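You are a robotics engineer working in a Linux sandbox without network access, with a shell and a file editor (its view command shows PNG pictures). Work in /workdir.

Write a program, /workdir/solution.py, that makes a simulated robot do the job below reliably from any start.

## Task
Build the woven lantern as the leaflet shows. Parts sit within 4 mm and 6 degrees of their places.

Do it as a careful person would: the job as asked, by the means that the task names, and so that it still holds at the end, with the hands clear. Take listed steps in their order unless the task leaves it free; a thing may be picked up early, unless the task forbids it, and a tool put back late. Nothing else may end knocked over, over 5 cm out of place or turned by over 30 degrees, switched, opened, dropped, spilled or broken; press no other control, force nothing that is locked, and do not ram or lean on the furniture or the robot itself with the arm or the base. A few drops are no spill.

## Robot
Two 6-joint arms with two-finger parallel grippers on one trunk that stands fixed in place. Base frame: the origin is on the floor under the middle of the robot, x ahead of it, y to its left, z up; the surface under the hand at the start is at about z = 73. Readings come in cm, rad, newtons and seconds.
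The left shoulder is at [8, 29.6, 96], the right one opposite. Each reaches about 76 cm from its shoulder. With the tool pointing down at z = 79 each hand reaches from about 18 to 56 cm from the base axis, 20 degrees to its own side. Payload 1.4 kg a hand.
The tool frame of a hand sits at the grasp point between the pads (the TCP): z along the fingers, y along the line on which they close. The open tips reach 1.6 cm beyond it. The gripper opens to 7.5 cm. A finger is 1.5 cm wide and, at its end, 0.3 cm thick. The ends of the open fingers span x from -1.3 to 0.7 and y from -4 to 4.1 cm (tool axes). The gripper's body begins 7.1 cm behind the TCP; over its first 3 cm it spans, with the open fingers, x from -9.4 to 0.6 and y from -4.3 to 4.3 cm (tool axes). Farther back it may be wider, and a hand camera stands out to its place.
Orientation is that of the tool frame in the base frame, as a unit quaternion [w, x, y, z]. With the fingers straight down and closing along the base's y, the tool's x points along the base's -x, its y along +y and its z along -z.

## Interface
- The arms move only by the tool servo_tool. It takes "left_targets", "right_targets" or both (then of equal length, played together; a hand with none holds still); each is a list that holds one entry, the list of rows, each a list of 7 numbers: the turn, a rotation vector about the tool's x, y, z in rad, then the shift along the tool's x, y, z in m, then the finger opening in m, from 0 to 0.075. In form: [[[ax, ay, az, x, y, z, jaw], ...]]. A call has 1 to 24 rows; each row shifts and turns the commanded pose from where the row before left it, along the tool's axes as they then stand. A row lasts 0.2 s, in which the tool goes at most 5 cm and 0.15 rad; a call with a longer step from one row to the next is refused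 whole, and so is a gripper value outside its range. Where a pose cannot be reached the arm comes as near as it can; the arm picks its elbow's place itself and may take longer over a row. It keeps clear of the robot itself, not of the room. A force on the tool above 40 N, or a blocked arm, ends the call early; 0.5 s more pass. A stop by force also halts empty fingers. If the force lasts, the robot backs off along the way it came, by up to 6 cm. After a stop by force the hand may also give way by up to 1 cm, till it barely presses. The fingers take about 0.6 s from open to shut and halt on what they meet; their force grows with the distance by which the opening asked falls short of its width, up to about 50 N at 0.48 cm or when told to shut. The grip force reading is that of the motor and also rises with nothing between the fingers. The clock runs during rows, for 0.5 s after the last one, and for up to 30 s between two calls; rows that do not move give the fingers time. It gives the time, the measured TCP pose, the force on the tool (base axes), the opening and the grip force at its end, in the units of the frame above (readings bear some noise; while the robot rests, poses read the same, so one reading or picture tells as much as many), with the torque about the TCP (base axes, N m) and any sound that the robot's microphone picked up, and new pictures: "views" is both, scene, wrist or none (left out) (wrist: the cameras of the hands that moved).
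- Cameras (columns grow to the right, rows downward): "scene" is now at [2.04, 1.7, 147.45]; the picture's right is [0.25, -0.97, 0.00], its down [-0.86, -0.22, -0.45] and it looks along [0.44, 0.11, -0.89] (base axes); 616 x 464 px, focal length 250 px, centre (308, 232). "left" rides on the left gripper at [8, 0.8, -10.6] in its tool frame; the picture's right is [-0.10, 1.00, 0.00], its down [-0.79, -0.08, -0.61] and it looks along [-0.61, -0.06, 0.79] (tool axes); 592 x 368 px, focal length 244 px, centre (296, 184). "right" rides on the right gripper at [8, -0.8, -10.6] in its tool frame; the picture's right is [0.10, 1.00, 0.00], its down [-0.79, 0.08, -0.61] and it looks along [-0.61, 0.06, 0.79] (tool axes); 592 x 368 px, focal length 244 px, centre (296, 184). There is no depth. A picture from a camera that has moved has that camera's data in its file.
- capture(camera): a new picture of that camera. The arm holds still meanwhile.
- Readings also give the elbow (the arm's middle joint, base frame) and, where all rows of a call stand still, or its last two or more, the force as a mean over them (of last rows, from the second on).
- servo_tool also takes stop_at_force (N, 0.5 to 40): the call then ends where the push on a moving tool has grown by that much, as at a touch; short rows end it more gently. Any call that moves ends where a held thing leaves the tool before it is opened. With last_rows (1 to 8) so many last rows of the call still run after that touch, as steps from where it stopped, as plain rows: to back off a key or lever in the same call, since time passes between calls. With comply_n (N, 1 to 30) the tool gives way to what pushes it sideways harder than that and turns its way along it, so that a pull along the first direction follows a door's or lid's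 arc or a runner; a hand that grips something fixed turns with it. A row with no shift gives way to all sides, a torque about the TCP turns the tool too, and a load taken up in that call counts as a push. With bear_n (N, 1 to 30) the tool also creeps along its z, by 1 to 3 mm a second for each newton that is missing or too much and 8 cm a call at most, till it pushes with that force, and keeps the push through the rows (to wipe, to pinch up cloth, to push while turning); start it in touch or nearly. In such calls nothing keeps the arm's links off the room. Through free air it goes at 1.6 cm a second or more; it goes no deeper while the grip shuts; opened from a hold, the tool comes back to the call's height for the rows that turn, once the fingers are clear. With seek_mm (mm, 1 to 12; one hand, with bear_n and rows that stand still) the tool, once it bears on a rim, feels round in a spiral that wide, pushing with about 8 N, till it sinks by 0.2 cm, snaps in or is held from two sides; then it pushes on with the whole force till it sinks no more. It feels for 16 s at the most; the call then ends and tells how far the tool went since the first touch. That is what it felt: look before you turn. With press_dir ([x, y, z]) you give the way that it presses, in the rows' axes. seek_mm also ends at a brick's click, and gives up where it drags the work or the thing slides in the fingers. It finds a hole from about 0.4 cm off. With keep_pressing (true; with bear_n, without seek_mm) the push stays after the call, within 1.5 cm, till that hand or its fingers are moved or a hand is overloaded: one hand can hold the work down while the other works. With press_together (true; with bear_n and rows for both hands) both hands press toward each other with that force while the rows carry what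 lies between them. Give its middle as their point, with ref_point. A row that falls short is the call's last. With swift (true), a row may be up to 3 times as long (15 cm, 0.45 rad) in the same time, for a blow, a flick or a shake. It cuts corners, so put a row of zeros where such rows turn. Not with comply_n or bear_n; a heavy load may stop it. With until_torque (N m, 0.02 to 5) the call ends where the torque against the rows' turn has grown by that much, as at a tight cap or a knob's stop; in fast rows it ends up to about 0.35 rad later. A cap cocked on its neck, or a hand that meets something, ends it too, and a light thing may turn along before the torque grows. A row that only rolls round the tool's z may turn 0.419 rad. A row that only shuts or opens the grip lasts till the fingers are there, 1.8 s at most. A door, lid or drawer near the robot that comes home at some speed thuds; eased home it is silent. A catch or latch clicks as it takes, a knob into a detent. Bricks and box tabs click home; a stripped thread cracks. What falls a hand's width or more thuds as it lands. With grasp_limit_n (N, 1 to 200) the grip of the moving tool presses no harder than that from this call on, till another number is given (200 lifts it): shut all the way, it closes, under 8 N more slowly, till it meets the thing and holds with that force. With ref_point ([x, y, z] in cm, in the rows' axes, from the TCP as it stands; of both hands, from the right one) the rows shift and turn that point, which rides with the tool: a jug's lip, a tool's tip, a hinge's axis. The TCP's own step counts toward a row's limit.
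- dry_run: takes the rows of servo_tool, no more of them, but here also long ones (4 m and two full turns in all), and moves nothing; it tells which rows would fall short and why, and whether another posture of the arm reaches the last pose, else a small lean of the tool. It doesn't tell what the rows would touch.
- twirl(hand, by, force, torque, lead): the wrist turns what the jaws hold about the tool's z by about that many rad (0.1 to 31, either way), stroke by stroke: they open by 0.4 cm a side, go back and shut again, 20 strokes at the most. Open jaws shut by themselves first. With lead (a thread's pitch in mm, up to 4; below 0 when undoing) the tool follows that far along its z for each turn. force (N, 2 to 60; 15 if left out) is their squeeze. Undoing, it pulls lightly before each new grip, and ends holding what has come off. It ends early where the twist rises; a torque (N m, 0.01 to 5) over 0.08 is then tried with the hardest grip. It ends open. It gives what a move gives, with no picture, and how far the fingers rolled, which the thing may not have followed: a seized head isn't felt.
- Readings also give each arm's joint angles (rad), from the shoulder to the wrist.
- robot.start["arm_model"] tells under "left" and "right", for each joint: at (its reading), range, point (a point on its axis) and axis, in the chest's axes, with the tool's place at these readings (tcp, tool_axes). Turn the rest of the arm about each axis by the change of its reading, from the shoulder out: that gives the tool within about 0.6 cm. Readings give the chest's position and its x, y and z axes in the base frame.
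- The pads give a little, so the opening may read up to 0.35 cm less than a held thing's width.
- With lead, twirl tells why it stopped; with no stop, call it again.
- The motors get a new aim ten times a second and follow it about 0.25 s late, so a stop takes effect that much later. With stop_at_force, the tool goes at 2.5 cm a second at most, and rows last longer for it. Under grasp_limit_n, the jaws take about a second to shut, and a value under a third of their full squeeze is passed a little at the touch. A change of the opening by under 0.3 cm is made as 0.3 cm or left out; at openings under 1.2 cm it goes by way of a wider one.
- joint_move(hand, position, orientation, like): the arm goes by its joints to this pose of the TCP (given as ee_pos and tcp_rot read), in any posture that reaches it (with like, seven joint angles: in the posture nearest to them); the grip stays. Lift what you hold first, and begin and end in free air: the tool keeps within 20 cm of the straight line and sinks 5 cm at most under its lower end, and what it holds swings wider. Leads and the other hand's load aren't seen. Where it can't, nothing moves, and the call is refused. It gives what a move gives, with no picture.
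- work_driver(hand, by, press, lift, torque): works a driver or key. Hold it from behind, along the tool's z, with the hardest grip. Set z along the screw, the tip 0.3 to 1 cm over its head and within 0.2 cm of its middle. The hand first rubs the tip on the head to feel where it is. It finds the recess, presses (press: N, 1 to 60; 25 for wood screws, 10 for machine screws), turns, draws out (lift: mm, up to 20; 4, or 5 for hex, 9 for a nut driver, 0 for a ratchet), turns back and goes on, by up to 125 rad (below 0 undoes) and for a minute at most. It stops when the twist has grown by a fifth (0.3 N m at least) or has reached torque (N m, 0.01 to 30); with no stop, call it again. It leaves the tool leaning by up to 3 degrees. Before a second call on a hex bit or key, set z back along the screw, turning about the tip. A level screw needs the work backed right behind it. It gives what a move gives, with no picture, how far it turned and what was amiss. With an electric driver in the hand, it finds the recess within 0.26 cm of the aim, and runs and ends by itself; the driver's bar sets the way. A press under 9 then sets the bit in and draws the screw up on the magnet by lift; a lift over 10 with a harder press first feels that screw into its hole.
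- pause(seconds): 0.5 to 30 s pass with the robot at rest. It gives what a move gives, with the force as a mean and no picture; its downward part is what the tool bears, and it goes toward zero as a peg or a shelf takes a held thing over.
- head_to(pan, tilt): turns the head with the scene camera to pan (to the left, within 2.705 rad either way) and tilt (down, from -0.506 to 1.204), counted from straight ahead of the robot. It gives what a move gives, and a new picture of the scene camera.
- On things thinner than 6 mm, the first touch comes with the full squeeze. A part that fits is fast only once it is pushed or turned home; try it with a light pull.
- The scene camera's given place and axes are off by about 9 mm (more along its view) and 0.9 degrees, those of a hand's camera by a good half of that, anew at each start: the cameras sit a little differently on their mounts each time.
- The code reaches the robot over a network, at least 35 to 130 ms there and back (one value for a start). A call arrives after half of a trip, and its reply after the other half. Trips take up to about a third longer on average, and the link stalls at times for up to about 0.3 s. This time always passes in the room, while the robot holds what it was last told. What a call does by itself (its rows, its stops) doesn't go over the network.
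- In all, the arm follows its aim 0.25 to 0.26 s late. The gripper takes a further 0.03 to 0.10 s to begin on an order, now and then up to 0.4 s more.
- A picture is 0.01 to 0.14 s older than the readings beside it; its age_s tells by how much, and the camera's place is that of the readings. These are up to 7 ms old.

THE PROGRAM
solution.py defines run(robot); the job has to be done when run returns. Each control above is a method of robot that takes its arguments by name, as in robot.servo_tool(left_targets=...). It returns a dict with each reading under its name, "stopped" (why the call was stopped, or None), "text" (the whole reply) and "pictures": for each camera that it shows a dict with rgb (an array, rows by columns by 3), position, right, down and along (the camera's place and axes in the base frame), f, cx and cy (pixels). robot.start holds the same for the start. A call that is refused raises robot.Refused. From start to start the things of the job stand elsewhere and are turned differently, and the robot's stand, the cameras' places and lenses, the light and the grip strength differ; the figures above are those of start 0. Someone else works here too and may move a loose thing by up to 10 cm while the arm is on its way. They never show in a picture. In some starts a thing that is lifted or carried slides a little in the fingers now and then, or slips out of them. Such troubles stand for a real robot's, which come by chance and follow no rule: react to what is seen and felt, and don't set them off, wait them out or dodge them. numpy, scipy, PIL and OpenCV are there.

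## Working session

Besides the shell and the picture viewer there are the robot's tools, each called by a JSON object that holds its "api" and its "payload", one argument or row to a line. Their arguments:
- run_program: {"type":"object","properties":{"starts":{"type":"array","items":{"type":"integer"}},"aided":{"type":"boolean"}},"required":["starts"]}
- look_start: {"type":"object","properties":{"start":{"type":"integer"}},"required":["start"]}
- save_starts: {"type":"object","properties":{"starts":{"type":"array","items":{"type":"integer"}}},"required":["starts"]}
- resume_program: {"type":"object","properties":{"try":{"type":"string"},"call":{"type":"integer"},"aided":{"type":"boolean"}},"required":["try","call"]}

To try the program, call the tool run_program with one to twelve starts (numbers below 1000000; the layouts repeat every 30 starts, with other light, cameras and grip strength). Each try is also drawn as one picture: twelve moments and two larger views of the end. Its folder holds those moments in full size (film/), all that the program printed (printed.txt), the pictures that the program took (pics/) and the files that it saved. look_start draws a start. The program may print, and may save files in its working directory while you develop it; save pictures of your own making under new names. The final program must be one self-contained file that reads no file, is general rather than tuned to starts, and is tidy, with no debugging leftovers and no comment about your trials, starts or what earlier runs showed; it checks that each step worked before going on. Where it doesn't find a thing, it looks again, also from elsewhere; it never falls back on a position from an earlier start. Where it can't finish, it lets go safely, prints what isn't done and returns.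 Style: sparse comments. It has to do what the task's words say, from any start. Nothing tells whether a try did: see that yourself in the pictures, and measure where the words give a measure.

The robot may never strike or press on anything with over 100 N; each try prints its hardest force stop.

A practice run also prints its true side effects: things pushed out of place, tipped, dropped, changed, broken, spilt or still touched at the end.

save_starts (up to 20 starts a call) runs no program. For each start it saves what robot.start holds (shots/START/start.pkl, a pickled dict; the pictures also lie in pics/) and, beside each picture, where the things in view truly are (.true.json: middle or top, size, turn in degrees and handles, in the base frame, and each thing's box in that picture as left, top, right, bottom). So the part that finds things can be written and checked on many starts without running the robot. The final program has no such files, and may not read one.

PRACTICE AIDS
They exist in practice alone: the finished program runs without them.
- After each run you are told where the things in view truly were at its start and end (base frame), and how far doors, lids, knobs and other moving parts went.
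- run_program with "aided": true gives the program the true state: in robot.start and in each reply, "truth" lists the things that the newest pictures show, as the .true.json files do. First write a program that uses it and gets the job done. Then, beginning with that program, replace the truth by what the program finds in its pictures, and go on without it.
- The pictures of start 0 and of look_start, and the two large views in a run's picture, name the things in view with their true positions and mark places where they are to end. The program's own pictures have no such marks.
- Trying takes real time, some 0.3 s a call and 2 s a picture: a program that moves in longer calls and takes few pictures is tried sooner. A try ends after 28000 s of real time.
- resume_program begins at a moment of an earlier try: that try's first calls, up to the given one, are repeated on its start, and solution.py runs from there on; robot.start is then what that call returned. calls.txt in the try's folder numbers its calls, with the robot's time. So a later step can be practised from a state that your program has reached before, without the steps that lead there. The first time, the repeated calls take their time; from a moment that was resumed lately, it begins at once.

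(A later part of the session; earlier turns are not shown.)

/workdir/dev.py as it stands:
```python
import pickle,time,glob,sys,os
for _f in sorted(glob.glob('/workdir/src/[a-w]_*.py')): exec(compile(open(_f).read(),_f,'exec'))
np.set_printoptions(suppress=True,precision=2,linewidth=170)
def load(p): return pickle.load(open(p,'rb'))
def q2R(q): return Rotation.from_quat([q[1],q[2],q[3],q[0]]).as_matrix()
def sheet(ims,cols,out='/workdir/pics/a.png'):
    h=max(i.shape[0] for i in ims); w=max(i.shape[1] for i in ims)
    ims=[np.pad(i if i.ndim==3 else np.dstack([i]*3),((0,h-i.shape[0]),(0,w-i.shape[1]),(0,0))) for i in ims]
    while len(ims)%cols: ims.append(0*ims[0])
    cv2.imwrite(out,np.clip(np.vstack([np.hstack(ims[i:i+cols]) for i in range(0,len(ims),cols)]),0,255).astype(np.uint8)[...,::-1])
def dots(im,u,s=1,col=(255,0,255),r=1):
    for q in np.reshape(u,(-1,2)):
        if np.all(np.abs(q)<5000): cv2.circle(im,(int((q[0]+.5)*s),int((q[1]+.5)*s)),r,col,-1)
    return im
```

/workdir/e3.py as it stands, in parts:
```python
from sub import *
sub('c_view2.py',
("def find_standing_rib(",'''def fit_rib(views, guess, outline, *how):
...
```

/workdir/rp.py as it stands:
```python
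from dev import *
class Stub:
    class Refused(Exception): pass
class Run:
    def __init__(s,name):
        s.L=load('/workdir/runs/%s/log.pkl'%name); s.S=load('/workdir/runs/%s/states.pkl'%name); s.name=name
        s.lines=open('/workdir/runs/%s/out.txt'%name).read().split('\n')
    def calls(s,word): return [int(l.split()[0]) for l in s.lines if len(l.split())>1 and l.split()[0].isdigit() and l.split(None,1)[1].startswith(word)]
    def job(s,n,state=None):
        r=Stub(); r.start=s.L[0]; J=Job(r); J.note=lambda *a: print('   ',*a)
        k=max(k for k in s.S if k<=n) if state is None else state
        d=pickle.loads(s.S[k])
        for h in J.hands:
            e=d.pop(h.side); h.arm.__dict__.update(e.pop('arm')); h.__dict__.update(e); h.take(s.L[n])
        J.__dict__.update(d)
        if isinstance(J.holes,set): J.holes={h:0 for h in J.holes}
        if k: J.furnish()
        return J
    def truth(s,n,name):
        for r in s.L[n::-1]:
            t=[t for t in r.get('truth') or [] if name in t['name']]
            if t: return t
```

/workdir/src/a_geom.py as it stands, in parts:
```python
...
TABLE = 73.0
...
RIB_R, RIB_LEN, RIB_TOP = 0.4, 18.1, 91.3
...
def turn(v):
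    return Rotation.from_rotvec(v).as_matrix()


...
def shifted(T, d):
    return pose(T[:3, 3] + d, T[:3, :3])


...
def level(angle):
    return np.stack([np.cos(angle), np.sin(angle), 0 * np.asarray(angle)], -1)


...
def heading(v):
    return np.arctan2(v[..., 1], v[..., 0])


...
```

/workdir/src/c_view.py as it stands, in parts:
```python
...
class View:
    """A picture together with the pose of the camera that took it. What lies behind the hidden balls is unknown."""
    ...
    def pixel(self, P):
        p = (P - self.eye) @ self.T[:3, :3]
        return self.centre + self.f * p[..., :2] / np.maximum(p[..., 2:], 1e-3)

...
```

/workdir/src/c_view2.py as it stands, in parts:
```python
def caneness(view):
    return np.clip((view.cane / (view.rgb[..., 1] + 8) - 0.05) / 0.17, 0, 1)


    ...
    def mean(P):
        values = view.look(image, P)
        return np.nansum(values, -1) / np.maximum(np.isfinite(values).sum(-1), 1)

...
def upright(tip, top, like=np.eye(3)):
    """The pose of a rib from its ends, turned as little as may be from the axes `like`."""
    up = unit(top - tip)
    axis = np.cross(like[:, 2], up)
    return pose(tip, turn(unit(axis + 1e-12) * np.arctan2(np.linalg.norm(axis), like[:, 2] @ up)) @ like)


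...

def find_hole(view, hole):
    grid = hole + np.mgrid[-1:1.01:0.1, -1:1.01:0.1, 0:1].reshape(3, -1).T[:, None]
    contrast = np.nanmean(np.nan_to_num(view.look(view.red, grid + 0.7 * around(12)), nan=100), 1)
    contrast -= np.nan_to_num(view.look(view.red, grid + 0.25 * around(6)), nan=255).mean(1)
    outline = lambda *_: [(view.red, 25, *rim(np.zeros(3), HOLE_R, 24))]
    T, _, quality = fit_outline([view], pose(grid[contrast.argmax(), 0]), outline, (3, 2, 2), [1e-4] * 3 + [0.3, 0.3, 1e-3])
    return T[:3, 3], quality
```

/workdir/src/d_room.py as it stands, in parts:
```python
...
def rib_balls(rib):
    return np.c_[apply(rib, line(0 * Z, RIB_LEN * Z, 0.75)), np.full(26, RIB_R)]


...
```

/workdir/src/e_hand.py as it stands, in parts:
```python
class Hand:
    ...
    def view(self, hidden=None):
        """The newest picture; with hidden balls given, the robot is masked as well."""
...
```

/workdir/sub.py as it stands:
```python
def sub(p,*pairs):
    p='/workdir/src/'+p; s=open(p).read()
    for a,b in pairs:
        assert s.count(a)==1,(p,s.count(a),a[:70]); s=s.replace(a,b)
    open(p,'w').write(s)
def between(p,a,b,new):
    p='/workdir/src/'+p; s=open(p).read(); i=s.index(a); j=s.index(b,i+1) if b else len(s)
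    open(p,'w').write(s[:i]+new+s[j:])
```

```bash
cd /workdir
for r in 028_start35 028_start37; do grep -vE "^[0-9]+ (sight|   in|   top|rack|offer|locate|zero|held|pick|over|stands|ring|candle|bearings)" runs/$r/out.txt | cut -c1-170 | tail -22; done; python3 - <<'E'
from rp import *
ims=[]
for name in ('028_start35','028_start37'):
    R=Run(name); n=max(R.S); ims.append(cv2.resize(R.L[n-2]['pictures']['scene']['rgb'][60:400,60:560],None,fx=1.6,fy=1.6,interpolation=cv2.INTER_CUBIC))
sheet(ims,2)
E
```

```text
0 STEP get_bearings
9 STEP add_candle
15 set down left candle [33.  5. 73.]
37 STEP add_rib
65 STEP add_rib
  # 115 servo_tool None ['heard: thud']
126 STEP recover
131 survey {'crown': array([27.2, -4. ]), 'narrow openwork band': array([44.4, 61.2]), 'wide openwork band': array([46.8, 41.6]), 'striped band': array([ 32. , -17.6]), '
132 foot [ 0.    0.01  0.    0.04  0.07 -0.17] 0.875
133 count [0, 7]
138 STEP <lambda>
138 ribs [[49.3, 19.2, 82.5], [48.3, 15.9, 82.5], [37.5, 41.0, 75.5], [40.5, -9.3, 82.5], [50.4, 21.9, 75.6], [36.7, -10.2, 73.4], [45.5, -5.1, 82.5], [45.5, -9.3, 82.5]]
139 lying left {'name': 'cane rib', 'centre': [37.5, 41.0, 75.5], 'size': [0.8, 0.8, 18.1], 'yaw': 97.0, 'tilt': 76, 'foot_top_z': [72.9, 78.2]}
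140 lying left {'name': 'cane rib', 'centre': [37.5, 41.0, 75.5], 'size': [0.8, 0.8, 18.1], 'yaw': 97.0, 'tilt': 76, 'foot_top_z': [72.9, 78.2]}
141 lying left {'name': 'cane rib', 'centre': [37.5, 41.0, 75.5], 'size': [0.8, 0.8, 18.1], 'yaw': 97.0, 'tilt': 76, 'foot_top_z': [72.9, 78.2]}
142 lying left {'name': 'cane rib', 'centre': [50.4, 21.9, 75.6], 'size': [0.8, 0.8, 18.1], 'yaw': 78.0, 'tilt': 90, 'foot_top_z': [75.0, 76.2]}
143 lying left {'name': 'cane rib', 'centre': [50.4, 21.9, 75.6], 'size': [0.8, 0.8, 18.1], 'yaw': 78.0, 'tilt': 90, 'foot_top_z': [75.0, 76.2]}
144 lying left {'name': 'cane rib', 'centre': [50.4, 21.9, 75.6], 'size': [0.8, 0.8, 18.1], 'yaw': 78.0, 'tilt': 90, 'foot_top_z': [75.0, 76.2]}
150 lying right {'name': 'cane rib', 'centre': [36.7, -10.2, 73.4], 'size': [0.8, 0.8, 18.1], 'yaw': 28.0, 'tilt': 90, 'foot_top_z': [72.9, 73.9]}
151 lying right {'name': 'cane rib', 'centre': [36.7, -10.2, 73.4], 'size': [0.8, 0.8, 18.1], 'yaw': 28.0, 'tilt': 90, 'foot_top_z': [72.9, 73.9]}
152 lying right {'name': 'cane rib', 'centre': [36.7, -10.2, 73.4], 'size': [0.8, 0.8, 18.1], 'yaw': 28.0, 'tilt': 90, 'foot_top_z': [72.9, 73.9]}
0 STEP get_bearings
9 STEP add_candle
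28 STEP add_rib
62 STEP add_rib
112 STEP recover
117 survey {'narrow openwork band': array([64. , 46.8]), 'wide openwork band': array([43.2, 37.2]), 'crown': array([24. , 27.2]), 'striped band': array([ 39.6, -20.8]), '
118 foot [ 0.    0.   -0.    0.07  0.02 -0.13] 0.8616071428571429
119 count [0, 7]
123 STEP <lambda>
123 ribs [[45.4, 15.1, 82.5], [45.7, 18.5, 82.5], [41.6, 51.0, 73.4], [40.5, -9.3, 82.5], [50.9, 27.0, 73.4], [35.8, -8.9, 73.7], [45.5, -5.1, 82.5], [45.5, -9.3, 82.5]]
124 lying left {'name': 'cane rib', 'centre': [41.6, 51.0, 73.4], 'size': [0.8, 0.8, 18.1], 'yaw': 125.0, 'tilt': 90, 'foot_top_z': [72.8, 74.0]}
125 lying left {'name': 'cane rib', 'centre': [41.6, 51.0, 73.4], 'size': [0.8, 0.8, 18.1], 'yaw': 125.0, 'tilt': 90, 'foot_top_z': [72.8, 74.0]}
126 lying left {'name': 'cane rib', 'centre': [41.6, 51.0, 73.4], 'size': [0.8, 0.8, 18.1], 'yaw': 125.0, 'tilt': 90, 'foot_top_z': [72.8, 74.0]}
127 lying left {'name': 'cane rib', 'centre': [50.9, 27.0, 73.4], 'size': [0.8, 0.8, 18.1], 'yaw': -114.0, 'tilt': 90, 'foot_top_z': [72.9, 73.9]}
128 lying left {'name': 'cane rib', 'centre': [50.9, 27.0, 73.4], 'size': [0.8, 0.8, 18.1], 'yaw': -114.0, 'tilt': 90, 'foot_top_z': [72.9, 73.9]}
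129 lying left {'name': 'cane rib', 'centre': [50.9, 27.0, 73.4], 'size': [0.8, 0.8, 18.1], 'yaw': -114.0, 'tilt': 90, 'foot_top_z': [72.9, 73.9]}
135 lying right {'name': 'cane rib', 'centre': [35.8, -8.9, 73.7], 'size': [0.8, 0.8, 18.1], 'yaw': 44.0, 'tilt': 88, 'foot_top_z': [72.8, 74.6]}
136 lying right {'name': 'cane rib', 'centre': [35.8, -8.9, 73.7], 'size': [0.8, 0.8, 18.1], 'yaw': 44.0, 'tilt': 88, 'foot_top_z': [72.8, 74.6]}
137 lying right {'name': 'cane rib', 'centre': [35.8, -8.9, 73.7], 'size': [0.8, 0.8, 18.1], 'yaw': 44.0, 'tilt': 88, 'foot_top_z': [72.8, 74.6]}
```

View /workdir/pics/a.png

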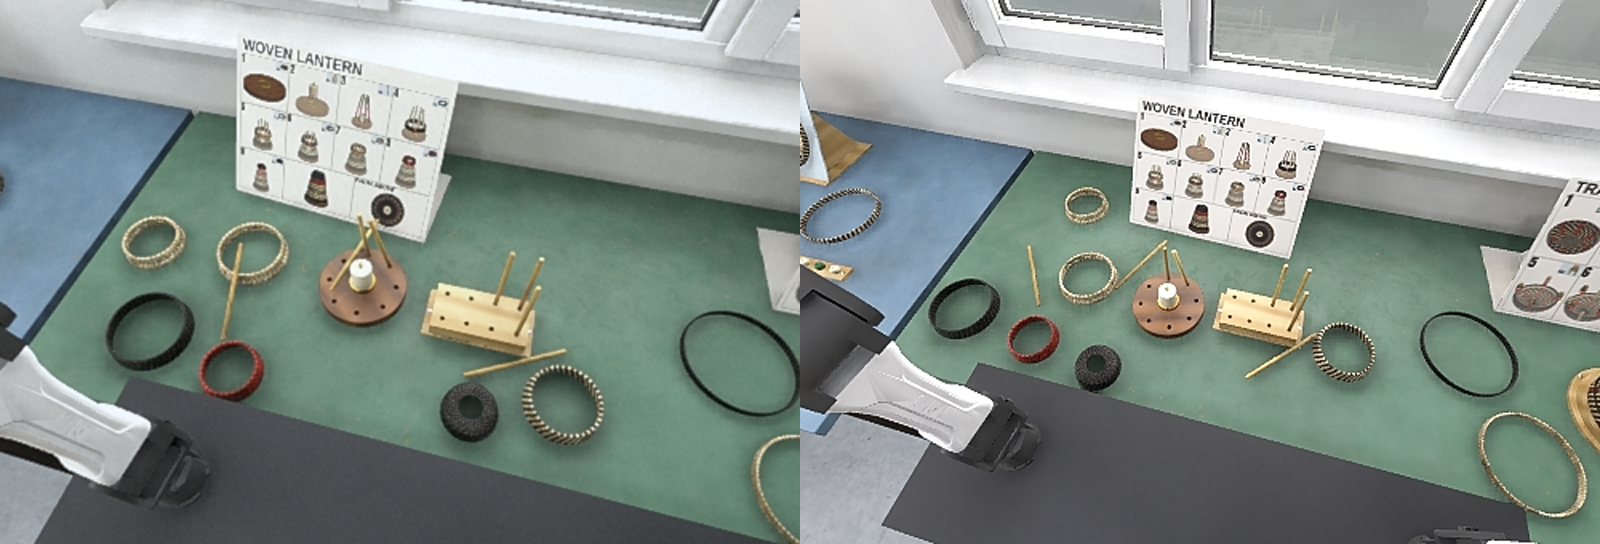

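```bash
cd /workdir && python3 - <<'E'
from sub import *
s=open('/workdir/src/c_view2.py').read()
sub('c_view2.py',("def find_hole(view, hole):",'''def search_lying_ribs(view, near, reach):
    """The best lines of cane near a place, as their match and their ends on the table's level."""
    steps = np.arange(-reach - 10, reach + 10, 0.2)
    grid, image = np.stack(np.meshgrid(steps, steps, [0]), -1)[:, :, 0], caneness(view) * (view.green < 10)
    image, lines = cv2.GaussianBlur(np.nan_to_num(image).astype(np.float32), (0, 0), 0.5), []
    for yaw in np.arange(0, np.pi, 0.03):
        P = [*near[:2], TABLE + RIB_R] + grid @ turn(yaw * Z).T
        flat = cv2.remap(image, view.pixel(P).astype(np.float32), None, cv2.INTER_LINEAR)
        ridge = np.maximum(cv2.blur(flat, (1, 3)) - np.maximum(np.roll(flat, 5, 0), np.roll(flat, -5, 0)), 0)
        score = cv2.blur(ridge, (int(RIB_LEN / 0.2), 1)) * (np.linalg.norm(grid, axis=-1) < reach) * (P[..., 0] > 12)
        lines.append((score.max(), P.reshape(-1, 3)[score.argmax()] + np.outer([-0.5, 0.5], RIB_LEN * level(yaw))))
    return sorted(lines, key=lambda found: -found[0])


def find_hole(view, hole):'''))
E
cat > t35.py <<'E'
from rp import *
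def true_ends(t):
    a=np.radians(t['yaw']); return t['centre'],t['yaw'],t['tilt']
ims=[]
for name in ('028_start35','028_start37'):
    R=Run(name); n=max(R.S); J=R.job(n)
    hidden=np.vstack([rib_balls(T) for T in [*map(J.racked,J.slots),*map(J.planted,J.holes)]])
    for m in (n-2,):
        p=R.L[m]['pictures']['scene']; hid=hidden
        for k in range(5):
            v=View(p,shifted(View(p).T,J.scene_error),None,hid); t=time.time()
            sc,e=search_lying_ribs(v,np.array([42,15,73]),55)[0]
            print(name,m,round(sc,2),e.mean(0),np.degrees(heading(e[1]-e[0])).round(),round(time.time()-t,1))
            hid=np.vstack([hid,rib_balls(upright(*e))])
    for m in R.calls('lying'):
        h=getattr(R.job(m),[l for l in R.lines if l.startswith('%d lying'%m)][0].split()[2]); v=h.view(hidden)
        t=eval([l for l in R.lines if l.startswith('%d lying'%m)][0].split(None,3)[3])
        sc,e=search_lying_ribs(v,np.array(t['centre']),6)[0]; print('  ',m,round(sc,2),e.mean(0),np.degrees(heading(e[1]-e[0])).round(),t['centre'])
        im=np.nan_to_num(v.rgb).copy(); dots(im,v.pixel(e),1,r=3); ims.append(cv2.resize(im[:300,100:500],None,fx=.66,fy=.66))
sheet(ims,6)
E
python3 t35.py
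```

```text
028_start35 136 0.45 [39.95 -3.24 73.4 ] 91.0 3.6
028_start35 136 0.36 [37.06 -9.79 73.4 ] 119.0 3.2
028_start35 136 0.33 [38.47 41.96 73.4 ] 17.0 3.6
028_start35 136 0.22 [39.84 11.34 73.4 ] 108.0 3.3
028_start35 136 0.16 [47.15 17.21 73.4 ] 168.0 3.3
   139 0.82 [37.84 42.76 73.4 ] 15.0 [37.5, 41.0, 75.5]
   140 0.77 [38.12 40.85 73.4 ] 5.0 [37.5, 41.0, 75.5]
   141 0.78 [37.98 41.7  73.4 ] 10.0 [37.5, 41.0, 75.5]
   142 0.57 [50.48 23.11 73.4 ] 167.0 [50.4, 21.9, 75.6]
   143 0.53 [52.45 21.01 73.4 ] 167.0 [50.4, 21.9, 75.6]
   144 0.45 [51.42 21.87 73.4 ] 167.0 [50.4, 21.9, 75.6]
   150 0.72 [ 36.17 -11.37  73.4 ] 117.0 [36.7, -10.2, 73.4]
   151 0.73 [ 35.58 -11.49  73.4 ] 119.0 [36.7, -10.2, 73.4]
   152 0.76 [ 35.99 -11.46  73.4 ] 117.0 [36.7, -10.2, 73.4]
028_start37 121 0.46 [39.4  -3.17 73.4 ] 89.0 3.3
028_start37 121 0.24 [38.6  8.4 73.4] 125.0 3.6
028_start37 121 0.17 [46.72 28.26 73.4 ] 155.0 3.6
028_start37 121 0.17 [34.97 -8.29 73.4 ] 136.0 3.6
028_start37 121 0.14 [40.35 15.92 73.4 ] 93.0 3.2
   124 0.74 [41.77 51.11 73.4 ] 34.0 [41.6, 51.0, 73.4]
   125 0.76 [41.65 51.28 73.4 ] 34.0 [41.6, 51.0, 73.4]
   126 0.71 [41.77 51.11 73.4 ] 34.0 [41.6, 51.0, 73.4]
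   127 0.78 [50.9 27.  73.4] 155.0 [50.9, 27.0, 73.4]
   128 0.59 [50.99 27.18 73.4 ] 155.0 [50.9, 27.0, 73.4]
   129 0.68 [51.   26.73 73.4 ] 155.0 [50.9, 27.0, 73.4]
   135 0.65 [35.92 -7.63 73.4 ] 136.0 [35.8, -8.9, 73.7]
   136 0.71 [36.55 -6.51 73.4 ] 134.0 [35.8, -8.9, 73.7]
   137 0.63 [35.96 -7.63 73.4 ] 134.0 [35.8, -8.9, 73.7]
```

View /workdir/pics/a.png

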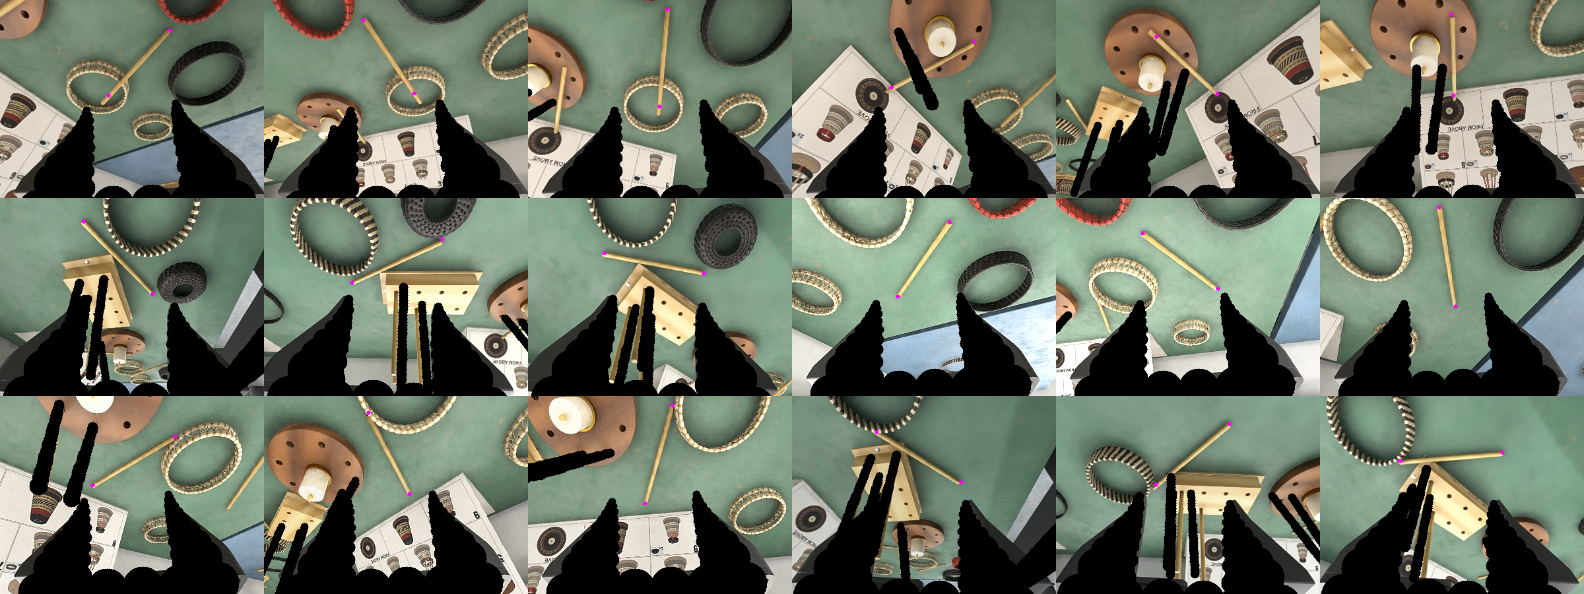

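```bash
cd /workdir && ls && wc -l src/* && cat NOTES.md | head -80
```

```text
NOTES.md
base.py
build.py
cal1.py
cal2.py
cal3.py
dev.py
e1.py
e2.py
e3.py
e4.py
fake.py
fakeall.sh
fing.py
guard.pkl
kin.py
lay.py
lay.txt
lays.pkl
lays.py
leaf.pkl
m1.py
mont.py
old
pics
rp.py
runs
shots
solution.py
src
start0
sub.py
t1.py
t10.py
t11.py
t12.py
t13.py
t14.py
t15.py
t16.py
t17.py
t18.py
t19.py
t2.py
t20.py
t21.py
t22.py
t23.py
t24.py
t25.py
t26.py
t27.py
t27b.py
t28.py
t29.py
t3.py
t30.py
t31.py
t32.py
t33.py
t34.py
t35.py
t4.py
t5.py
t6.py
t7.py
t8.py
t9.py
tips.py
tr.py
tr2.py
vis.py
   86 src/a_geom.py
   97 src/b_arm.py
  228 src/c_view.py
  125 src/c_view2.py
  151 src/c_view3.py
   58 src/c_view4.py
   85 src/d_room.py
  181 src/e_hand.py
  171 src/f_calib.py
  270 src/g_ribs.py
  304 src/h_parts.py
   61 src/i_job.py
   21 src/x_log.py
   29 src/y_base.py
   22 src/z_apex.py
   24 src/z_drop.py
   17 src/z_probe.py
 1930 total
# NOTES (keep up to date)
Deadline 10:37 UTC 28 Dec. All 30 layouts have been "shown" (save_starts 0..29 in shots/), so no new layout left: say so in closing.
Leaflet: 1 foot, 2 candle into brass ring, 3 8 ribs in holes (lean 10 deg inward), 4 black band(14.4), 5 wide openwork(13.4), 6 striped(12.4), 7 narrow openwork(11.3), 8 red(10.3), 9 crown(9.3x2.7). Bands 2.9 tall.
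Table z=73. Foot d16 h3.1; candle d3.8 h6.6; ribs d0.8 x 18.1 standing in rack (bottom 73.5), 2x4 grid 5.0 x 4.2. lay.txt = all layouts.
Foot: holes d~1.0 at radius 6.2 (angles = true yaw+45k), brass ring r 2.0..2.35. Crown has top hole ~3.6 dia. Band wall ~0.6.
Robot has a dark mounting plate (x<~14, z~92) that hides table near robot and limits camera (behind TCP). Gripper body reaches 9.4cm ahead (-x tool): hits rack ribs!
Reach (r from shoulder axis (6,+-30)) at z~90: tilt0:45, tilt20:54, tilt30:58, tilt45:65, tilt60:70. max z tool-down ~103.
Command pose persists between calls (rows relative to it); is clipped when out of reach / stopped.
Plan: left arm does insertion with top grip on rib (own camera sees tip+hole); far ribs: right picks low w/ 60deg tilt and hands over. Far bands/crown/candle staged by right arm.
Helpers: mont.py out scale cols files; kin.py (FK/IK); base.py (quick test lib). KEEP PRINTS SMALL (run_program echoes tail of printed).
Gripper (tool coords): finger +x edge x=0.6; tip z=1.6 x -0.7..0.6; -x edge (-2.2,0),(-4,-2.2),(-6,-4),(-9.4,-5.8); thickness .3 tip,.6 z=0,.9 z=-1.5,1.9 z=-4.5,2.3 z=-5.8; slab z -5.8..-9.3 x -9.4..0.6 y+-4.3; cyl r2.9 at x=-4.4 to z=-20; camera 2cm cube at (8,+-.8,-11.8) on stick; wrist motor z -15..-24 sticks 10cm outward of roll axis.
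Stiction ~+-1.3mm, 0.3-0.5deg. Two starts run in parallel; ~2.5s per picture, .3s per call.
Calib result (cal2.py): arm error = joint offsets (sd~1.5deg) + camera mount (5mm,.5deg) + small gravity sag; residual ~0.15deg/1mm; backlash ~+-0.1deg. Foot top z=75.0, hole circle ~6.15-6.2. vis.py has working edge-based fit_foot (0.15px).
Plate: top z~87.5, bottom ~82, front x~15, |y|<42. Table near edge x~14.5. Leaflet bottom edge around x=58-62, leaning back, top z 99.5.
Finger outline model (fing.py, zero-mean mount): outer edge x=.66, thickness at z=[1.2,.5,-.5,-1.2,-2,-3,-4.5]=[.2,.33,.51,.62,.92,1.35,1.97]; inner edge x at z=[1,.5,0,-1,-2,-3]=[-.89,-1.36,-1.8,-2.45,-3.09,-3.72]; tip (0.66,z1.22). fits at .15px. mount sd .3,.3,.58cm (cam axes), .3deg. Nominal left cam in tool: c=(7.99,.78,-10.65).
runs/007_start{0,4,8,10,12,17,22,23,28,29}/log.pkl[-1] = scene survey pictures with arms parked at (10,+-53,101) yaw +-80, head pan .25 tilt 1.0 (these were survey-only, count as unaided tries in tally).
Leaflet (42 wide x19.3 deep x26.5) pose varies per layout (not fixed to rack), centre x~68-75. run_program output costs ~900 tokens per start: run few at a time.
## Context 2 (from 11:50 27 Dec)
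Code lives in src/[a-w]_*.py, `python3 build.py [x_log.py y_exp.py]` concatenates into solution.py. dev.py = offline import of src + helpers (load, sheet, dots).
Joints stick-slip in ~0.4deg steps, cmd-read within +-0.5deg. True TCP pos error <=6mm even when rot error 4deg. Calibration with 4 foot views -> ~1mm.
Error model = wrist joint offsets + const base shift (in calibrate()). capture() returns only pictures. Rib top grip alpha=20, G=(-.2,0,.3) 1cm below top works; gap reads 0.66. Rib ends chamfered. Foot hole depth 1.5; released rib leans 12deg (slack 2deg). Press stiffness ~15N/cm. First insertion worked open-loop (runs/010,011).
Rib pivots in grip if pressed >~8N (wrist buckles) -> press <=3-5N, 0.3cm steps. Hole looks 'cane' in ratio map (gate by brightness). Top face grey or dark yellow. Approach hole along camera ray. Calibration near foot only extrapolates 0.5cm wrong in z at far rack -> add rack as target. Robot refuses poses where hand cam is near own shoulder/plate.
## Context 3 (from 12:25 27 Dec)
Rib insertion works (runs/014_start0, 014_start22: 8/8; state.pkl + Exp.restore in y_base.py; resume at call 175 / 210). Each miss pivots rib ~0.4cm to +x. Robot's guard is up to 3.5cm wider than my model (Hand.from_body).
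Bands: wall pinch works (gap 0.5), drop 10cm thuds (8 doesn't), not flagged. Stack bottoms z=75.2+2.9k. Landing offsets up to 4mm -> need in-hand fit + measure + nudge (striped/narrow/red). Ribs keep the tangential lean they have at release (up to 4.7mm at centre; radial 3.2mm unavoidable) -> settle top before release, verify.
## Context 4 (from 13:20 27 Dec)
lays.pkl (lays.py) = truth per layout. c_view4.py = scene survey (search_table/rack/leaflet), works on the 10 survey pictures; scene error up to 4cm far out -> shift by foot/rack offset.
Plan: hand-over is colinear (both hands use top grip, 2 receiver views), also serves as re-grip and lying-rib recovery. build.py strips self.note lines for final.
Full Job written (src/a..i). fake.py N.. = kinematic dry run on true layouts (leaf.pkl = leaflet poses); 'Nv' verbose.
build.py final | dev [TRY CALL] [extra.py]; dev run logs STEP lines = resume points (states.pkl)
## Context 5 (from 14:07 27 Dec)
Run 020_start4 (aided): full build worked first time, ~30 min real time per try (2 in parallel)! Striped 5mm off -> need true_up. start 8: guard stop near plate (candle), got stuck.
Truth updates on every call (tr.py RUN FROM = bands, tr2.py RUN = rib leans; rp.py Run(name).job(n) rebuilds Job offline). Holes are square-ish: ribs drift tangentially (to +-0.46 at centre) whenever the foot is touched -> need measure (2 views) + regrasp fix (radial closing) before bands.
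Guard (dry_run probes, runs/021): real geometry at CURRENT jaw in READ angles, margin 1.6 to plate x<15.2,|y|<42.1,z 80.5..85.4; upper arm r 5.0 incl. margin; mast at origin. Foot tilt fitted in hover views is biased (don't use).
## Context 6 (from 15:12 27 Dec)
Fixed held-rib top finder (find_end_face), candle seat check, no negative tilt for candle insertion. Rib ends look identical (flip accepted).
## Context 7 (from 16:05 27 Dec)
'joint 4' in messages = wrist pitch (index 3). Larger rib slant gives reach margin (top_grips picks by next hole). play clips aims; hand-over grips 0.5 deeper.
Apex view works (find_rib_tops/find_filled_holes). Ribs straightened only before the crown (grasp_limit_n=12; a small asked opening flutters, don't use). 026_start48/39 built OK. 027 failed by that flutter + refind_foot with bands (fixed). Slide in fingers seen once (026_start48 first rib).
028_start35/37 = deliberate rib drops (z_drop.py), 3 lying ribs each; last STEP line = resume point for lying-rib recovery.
```

```bash
cd /workdir && cat src/a_geom.py src/b_arm.py src/e_hand.py
```

```text
"""Builds the woven lantern. Lengths are in cm, poses are 4x4 matrices in the base frame."""
import itertools

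import cv2
import numpy as np
from scipy import ndimage
from scipy.optimize import least_squares, linear_sum_assignment
from scipy.sparse.csgraph import dijkstra
from scipy.spatial.transform import Rotation

TABLE = 73.0
FOOT_R, FOOT_TOP, RING_TOP = 8.0, 75.0, 76.1
HOLE_CIRCLE, HOLE_R, HOLE_DEPTH = 6.15, 0.49, 1.5
LEAN = np.radians(10)
RIB_R, RIB_LEN, RIB_TOP = 0.4, 18.1, 91.3
RACK_TOP, RACK_DEPTH = 76.45, 2.95
RACK_BLOCK, RACK_PLATE = np.array([4.34, 8.23, 0]), np.array([4.64, 9.52, 0])
RACK_HOLES = np.array([(x, y, 0) for x in (-2.5, 2.5) for y in (-6.3, -2.1, 2.1, 6.3)])
LEAFLET_UP = np.array([0.45, 0, 0.893])
X, Y, Z = np.eye(3)


class Trouble(Exception):
    """A step did not work."""


def unit(v):
    return v / np.linalg.norm(v, axis=-1, keepdims=True)


def turn(v):
    return Rotation.from_rotvec(v).as_matrix()


def turn_of(R):
    return Rotation.from_matrix(R).as_rotvec()


def pose(p=(0, 0, 0), R=np.eye(3)):
    T = np.eye(4)
    T[:3, :3], T[:3, 3] = R, p
    return T


def inv(T):
    return pose(-T[:3, :3].T @ T[:3, 3], T[:3, :3].T)


def apply(T, P):
    return np.asarray(P) @ np.swapaxes(T[..., :3, :3], -1, -2) + (T[..., None, :3, 3] if T.ndim > 2 else T[:3, 3])


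def nudged(T, v):
    """T turned about its own origin by v[:3] and shifted by v[3:], both along the outer axes."""
    return pose(T[:3, 3] + v[3:], turn(v[:3]) @ T[:3, :3])


def shifted(T, d):
    return pose(T[:3, 3] + d, T[:3, :3])


def offset(A, B):
    return np.r_[turn_of(B[:3, :3] @ A[:3, :3].T), B[:3, 3] - A[:3, 3]]


def level(angle):
    return np.stack([np.cos(angle), np.sin(angle), 0 * np.asarray(angle)], -1)


def around(n):
    return level(np.arange(n) * 2 * np.pi / n)


def heading(v):
    return np.arctan2(v[..., 1], v[..., 0])


def attitude(yaw, tilt):
    """Fingers down, then swung by tilt toward the direction yaw."""
    return turn(yaw * Z) @ turn(-tilt * Y) @ np.diag([-1.0, 1, -1])


def line(a, b, step):
    return np.linspace(a, b, int(np.linalg.norm(np.subtract(b, a)) / step) + 2)


JOINTS = [0, 1, 3, 4, 5, 6]
LEVER = np.array([45, 45, 35, 25, 25, 12.0])
FINGER_Z = np.array([-5.8, -4.5, -3, -2, -1.2, -0.5, 0.5, 1.2, 1.6])
FINGER_THICK = np.array([2.3, 1.97, 1.35, 0.92, 0.62, 0.51, 0.33, 0.2, 0.2])
FINGER_BACK = np.array([-9.4, -6.9, -4.9, -3.8, -3.1, -2.6, -1.6, -0.9, -0.7])
FINGER_FRONT = 0.66


def hand_balls(gap):
    """Balls (x, y, z, radius) in the tool frame that fill the gripper."""
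    balls = []
    for z in (1.35, 0.8, 0.2, -0.5, -1.3, -2.2, -3.2, -4.2, -5.2):
        thick = np.interp(z, FINGER_Z, FINGER_THICK)
        r = max(thick / 2, 0.17)
        for x in line(FINGER_FRONT - r, np.interp(z, FINGER_Z, FINGER_BACK) + r, max(0.7, 2 * r)):
            balls += [(x, s * (gap / 2 + r), z, r) for s in (-1, 1)]
    wide = max(4.3, gap / 2 + 2.3) - 1
    balls += [(x, y, z, 1) for x in line(-8.4, -0.4, 2.1) for y in line(-wide, wide, 2.3) for z in (-6.8, -8.6)]
    balls += [(-4.4, 0, z, 3.1) for z in (-12, -15, -18)]
    balls += [(x, 0, z, 1.2) for x, z in ((0, -13), (2.5, -13), (5, -12.6))]
    return np.array(balls + [(7.9, y, -12.3, 1.9) for y in (-0.6, 0.6)])


class Arm:
    """Kinematics of one arm. Its angles q are true ones: the readings plus the calibrated errors."""

    def __init__(self, start, side):
        model, chest = start["arm_model"][side], np.array(start["chest position"])
        self.at, self.range = np.array(model["at"])[JOINTS], np.array(model["range"])[JOINTS]
        self.point, self.axis = np.array(model["point"])[JOINTS] + chest, unit(np.array(model["axis"])[JOINTS])
        self.tool0 = pose(model["tcp"] + chest, turn(turn_of(np.array(model["tool_axes"]).T)))
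        self.cross = np.cross(np.eye(3), self.axis[:, None])
        self.zero, self.sag, self.shift = np.zeros(6), np.zeros(6), np.zeros(3)

    def links(self, q):
        a = (np.asarray(q) - self.at)[..., None, None]
        L = np.zeros(a.shape[:-2] + (4, 4))
        R = np.eye(3) + np.sin(a) * self.cross + (1 - np.cos(a)) * (self.cross @ self.cross)
        L[..., :3, :3], L[..., :3, 3], L[..., 3, 3] = R, self.point - np.einsum("...ij,...j", R, self.point), 1
        L[..., 0, :3, 3] += self.shift
        for i in range(1, 6):
            L[..., i, :, :] = L[..., i - 1, :, :] @ L[..., i, :, :]
        return L

    def fk(self, q):
        return self.links(q)[..., 5, :, :] @ self.tool0

    def skeleton(self, q):
        L = self.links(q)
        R = L[..., :3, :3]
        points = np.einsum("...ij,...j", R, self.point) + L[..., :3, 3]
        return L[..., 5, :, :] @ self.tool0, points, np.einsum("...ij,...j", R, self.axis)

    def weight(self, q):
        """Gravity's torque on each joint in N m."""
        T, P, A = self.skeleton(q)
        masses = (P[2], 1.2, 2), (P[3], 1.0, 3), (P[4], 0.5, 4), (apply(T, [-4.4, 0, -11]), 0.9, 6)
        return sum(0.098 * m * np.sum(np.cross(Z, c - P) * A, 1) * (np.arange(6) < n) for c, m, n in masses)

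    def true_angles(self, read):
        return read + self.zero + self.sag * self.weight(read)

    def read_angles(self, q):
        return q - self.zero - self.sag * self.weight(q - self.zero)

    def bearing(self, p):
        return heading(np.asarray(p)[:2] - self.point[0, :2])

    def ik(self, goal, q=None, spare=0.06):
        """Angles that give the pose and keep `spare` from the joints' ends, or None."""
        if q is None:
            q = np.array([self.axis[0, 2] * self.bearing(goal[:3, 3]), 0.4, 1.5, 0.9, np.pi / 2, 0])
        low, high = (self.range + self.zero[:, None] + [spare, -spare]).T
        low[2] += 3 * spare
        for _ in range(40):
            T, P, A = self.skeleton(q)
            e = offset(T, goal) * [20, 20, 20, 1, 1, 1]
            if np.abs(e).max() < 0.005:
                return q
            J = np.r_[20 * A.T, np.cross(A, T[:3, 3] - P).T]
            dq = np.linalg.solve(J.T @ J + 0.3 * np.eye(6), J.T @ e)
            q, before = np.clip(q + dq * min(1, 0.5 / np.abs(dq).max()), low, high), q
            if np.abs(q - before).max() < 1e-5:
                break
        return None

    def balls(self, q, tool_balls):
        """Centres and radii of balls that fill the forearm, the wrist and what rides on the tool."""
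        T, P, A = self.skeleton(q)
        elbow, wrist, bend = P[..., 2, :], P[..., 3, :], P[..., 4, :]
        out = A[..., 4, :]
        limb = [(elbow + u * (wrist - elbow), 4.8 - 1.3 * u) for u in np.linspace(0, 1, 6)]
        limb += [(bend, 3.6), (bend + 3 * out, 3.6), ((bend + wrist) / 2, 3.6), (bend - 4 * out, 3.2)]
        centres = np.stack([c for c, _ in limb], -2)
        return np.concatenate([centres, apply(T, tool_balls[:, :3])], -2), np.r_[[r for _, r in limb], tool_balls[:, 3]]


class Hand:
    """Moves one arm in true poses and keeps it clear of the room's solids."""

    def __init__(self, robot, side, solids):
        self.robot, self.side, self.solids = robot, side, solids
        self.arm, self.as_read = Arm(robot.start, side), Arm(robot.start, side)
        self.take(robot.start)
        self.aim, self.jaw, self.first_gap = self.read, 7.5, self.gap
        self.table = table_colour(robot.start["pictures"][side])
        self.nominal_mount = inv(self.arm.fk(self.read)) @ View(robot.start["pictures"][side]).T
        self.mount, self.other, self.calibrated = self.nominal_mount, None, False
        self.hold(None, None)

    def hold(self, name, held):
        """Notes what is in the fingers, and its pose in the tool frame."""
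        self.holds, self.held = name, held
        self.load = NO_BALLS if name is None else rib_balls(held) if name == "rib" else SHAPES[name].balls(held)

    def check_hold(self):
        if self.holds and abs(self.gap - self.jaw) < 0.25:
            name = self.holds
            self.hold(None, None)
            raise Trouble(f"the {name} is not in the fingers")

    def take(self, reply):
        self.reply = reply
        self.read = np.array(reply[self.side + "_joint angles"])[JOINTS]
        self.gap = reply[self.side + "_finger_gap"]
        self.force = np.array(reply[self.side + "_contact_force"])

    @property
    def q(self):
        return self.arm.true_angles(self.read)

    @property
    def T(self):
        return self.arm.fk(self.q)

    def clearance(self, q, ignore=(), jaw=None, load=None):
        riders = np.vstack([hand_balls(self.gap if jaw is None else jaw), self.load if load is None else load])
        P, radii = self.arm.balls(q, riders)
        solids = [solid for name, solid in self.solids.items() if name not in ignore]
        if "arm" not in ignore:
            solids.append(cloud(*self.other.arm.balls(self.other.q, np.vstack([COARSE_HAND, self.other.load[::3]]))))
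        room = np.min([(solid(P) - radii).min(-1) for solid in solids], 0)
        return np.minimum(room, self.from_body(q, riders))

    def from_body(self, q, riders):
        """How far the hand is from the trunk and the upper arm, less what the robot itself keeps clear."""
        T, joints, _ = self.as_read.skeleton(q - self.arm.zero)
        P, joints = apply(T, riders[:, :3]), joints[..., None, :]
        shoulder = rod(self.arm.point[0] - 6 * Z, self.arm.point[0] + 3 * Z, 3.8)
        upper_arm = rod(joints[..., 1, :, :], joints[..., 2, :, :], 3.8)
        return np.min([(part(P) - riders[:, 3]).min(-1) for part in (PLATE, MAST, shoulder, upper_arm)], 0) - 1.7

    def play(self, aims, jaw=None, step=4.5, rest=0, picture=False, **options):
        """Runs through commanded joint angles. The jaws close at the outset, but open only at the end."""
        jaw = self.jaw if jaw is None else jaw
        rows, last, on_the_way, self.jaw = [], self.aim, min(jaw, self.jaw), jaw
        for aim in aims:
            aim = np.clip(aim, *(self.arm.range + [0.01, -0.01]).T)
            fine = self.arm.fk(np.linspace(last, aim, 9))
            sizes = np.linalg.norm([offset(a, b).reshape(2, 3) for a, b in zip(fine, fine[1:])], axis=2)
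            poses = self.arm.fk(np.linspace(last, aim, int(8 * np.max(sizes / [min(0.135, step / 20), step])) + 2))
            rows += [offset(pose(), inv(a) @ b) * [1, 1, 1, 0.01, 0.01, 0.01] for a, b in zip(poses, poses[1:])]
            last = aim
        rows = [[*map(float, row), on_the_way / 100] for row in rows]
        rows += [[0] * 6 + [jaw / 100]] * max(rest, 3 * (jaw > on_the_way))
        for i in range(0, len(rows), 24):
            views = "wrist" if picture and i + 24 >= len(rows) else "none"
            self.take(self.robot.servo_tool(**{self.side + "_targets": [rows[i:i + 24]]}, views=views, **options))
            self.aim = self.read
            self.check_hold()
            short = "out of reach" in self.reply["text"]
            if self.reply["stopped"] or short and np.abs((last - self.read) * LEVER).max() > 2:
                raise Trouble(f"the {self.side} arm was held up")
            self.aim = self.read if short else last

    def travel(self, q, margin=2.0, ignore=(), **options):
        """Goes to these angles round whatever stands in the way."""
        low, high = (self.arm.range + [0.15, -0.15]).T
        way = shortest_way(self.q, q, lambda q: self.clearance(q, ignore), margin, low, high)
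        aims = [self.arm.read_angles(corner) for corner in way[1:]]
        self.play(np.repeat(aims, 2, axis=0), **options)

    def glide(self, goal, **options):
        """Goes straight to a pose."""
        start, q, aims = self.T, self.q, []
        lead, way = self.aim - self.read, offset(start, goal)
        for u in line(0, 1, 1.5 / (np.linalg.norm(way * [20, 20, 20, 1, 1, 1]) + 0.1))[1:]:
            reached = self.arm.ik(nudged(start, u * way), q, -0.01)
            if reached is not None:
                q = reached
                aims.append(self.arm.read_angles(q) + lead * (1 - u))
        if reached is None:
            raise Trouble("a pose is out of reach")
        self.play(aims, **options)

    def nudge(self, step, **options):
        """Moves the command by a small turn about the TCP and a shift."""
        T, P, A = self.arm.skeleton(self.q)
        J = np.r_[A.T, np.cross(A, T[:3, 3] - P).T] * [[20], [20], [20], [1], [1], [1]]
        dq = np.linalg.solve(J.T @ J + 0.5 * np.eye(6), J.T @ (step * [20, 20, 20, 1, 1, 1]))
        self.play([self.aim + dq], **options)

    def correction(self, goal, point):
        """The step that brings a point of the tool to its place in the goal; its attitude matters less."""
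        T = self.T
        spin = offset(T, goal)[:3]
        spin *= max(0, 1 - 0.006 / (np.linalg.norm(spin) + 1e-9))
        return np.r_[spin, apply(goal, point) - apply(T, point) - np.cross(spin, T[:3, :3] @ point)]

    def settle(self, goal, within=0.2, point=np.zeros(3), tries=4):
        for _ in range(tries):
            if np.linalg.norm(apply(goal, point) - apply(self.T, point)) < within:
                break
            self.nudge(0.8 * self.correction(goal, point))

    def judge(self, poses, ignore=(), jaw=None, load=None):
        """The least clearance over these poses, from the joints' ends too, or None if one is out of reach."""
        qs = [None]
        for T in poses:
            qs.append(self.arm.ik(T, qs[-1]))
            if qs[-1] is None:
                return None
        qs = np.array(qs[1:])
        return min(self.clearance(qs, ignore, jaw, load).min(), 12 * np.abs((qs - self.arm.zero)[..., None] - self.arm.range).min())

    def choose(self, options, enough, ignore=(), jaw=None, load=None):
        """From (cost, poses, result) options, the result with the best clearance less cost, and that clearance."""
        best = -np.inf, None, -np.inf
        for cost, poses, result in sorted(options, key=lambda option: option[0]):
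            if enough - cost <= best[0]:
                break
            room = self.judge(poses, ignore, jaw, load)
            if room is not None and min(room, enough) - cost > best[0]:
                best = min(room, enough) - cost, result, room
        return best[1:]

    def go(self, goal, **options):
        q = self.arm.ik(goal)
        if q is None:
            raise Trouble("a pose is out of reach")
        self.travel(q, **options)

    def grip(self, jaw, force=200):
        self.play([], jaw, rest=3, grasp_limit_n=force)

    def let_go(self, jaw):
        self.hold(None, None)
        self.grip(jaw)

    def rise(self, shift, **options):
        """Backs off by a shift; the hand swings outward at the end of its reach, and gives way to the trunk."""
        axis, own = np.cross(level(self.arm.bearing(self.T[:3, 3])), Z), hand_balls(self.gap)
        for ahead, swing in itertools.product((0, 1, 2.5, 5), (0, 0.05, 0.1, 0.2, 0.3)):
            goal = nudged(self.T, np.r_[swing * axis, shift + ahead * X])
            q = self.arm.ik(goal, self.q, 0.03)
            if q is not None and self.from_body(q, own) > 0.1:
                return self.glide(goal, step=1.5, **options)

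    def park(self):
        if np.abs(self.read - PARKED).max() > 0.1:
            self.travel(self.arm.true_angles(PARKED))

    def view(self, hidden=None):
        """The newest picture; with hidden balls given, the robot is masked as well."""
        pictures = self.reply["pictures"]
        if self.side not in pictures:
            pictures = self.robot.capture(camera=self.side)["pictures"]
        hidden = () if hidden is None else np.vstack([hidden, PLATE_EDGE, moved(hand_balls(self.gap), self.T)])
        return View(pictures[self.side], self.T @ self.mount, self.table, hidden)


PARKED = np.array([-1.4, 0.02, 1.68, 1.4, 1.57, 0])
NO_BALLS = np.zeros((0, 4))
PLATE, MAST = box(pose([0, 0, 83]), [15.2, 42.2, 2.5]), rod(85 * Z, 150 * Z, 4.5)
PLATE_EDGE = np.array([(x, y, 85, 1.5) for x in (15, 13, 11) for y in range(-42, 43)])
COARSE_HAND = np.array([(0, 0, -0.5, 2.5), (-3, 0, -4, 4), (-4.4, 0, -8, 6.8), (-4.4, 0, -15, 4), (7, 0, -12, 3.5)])
```

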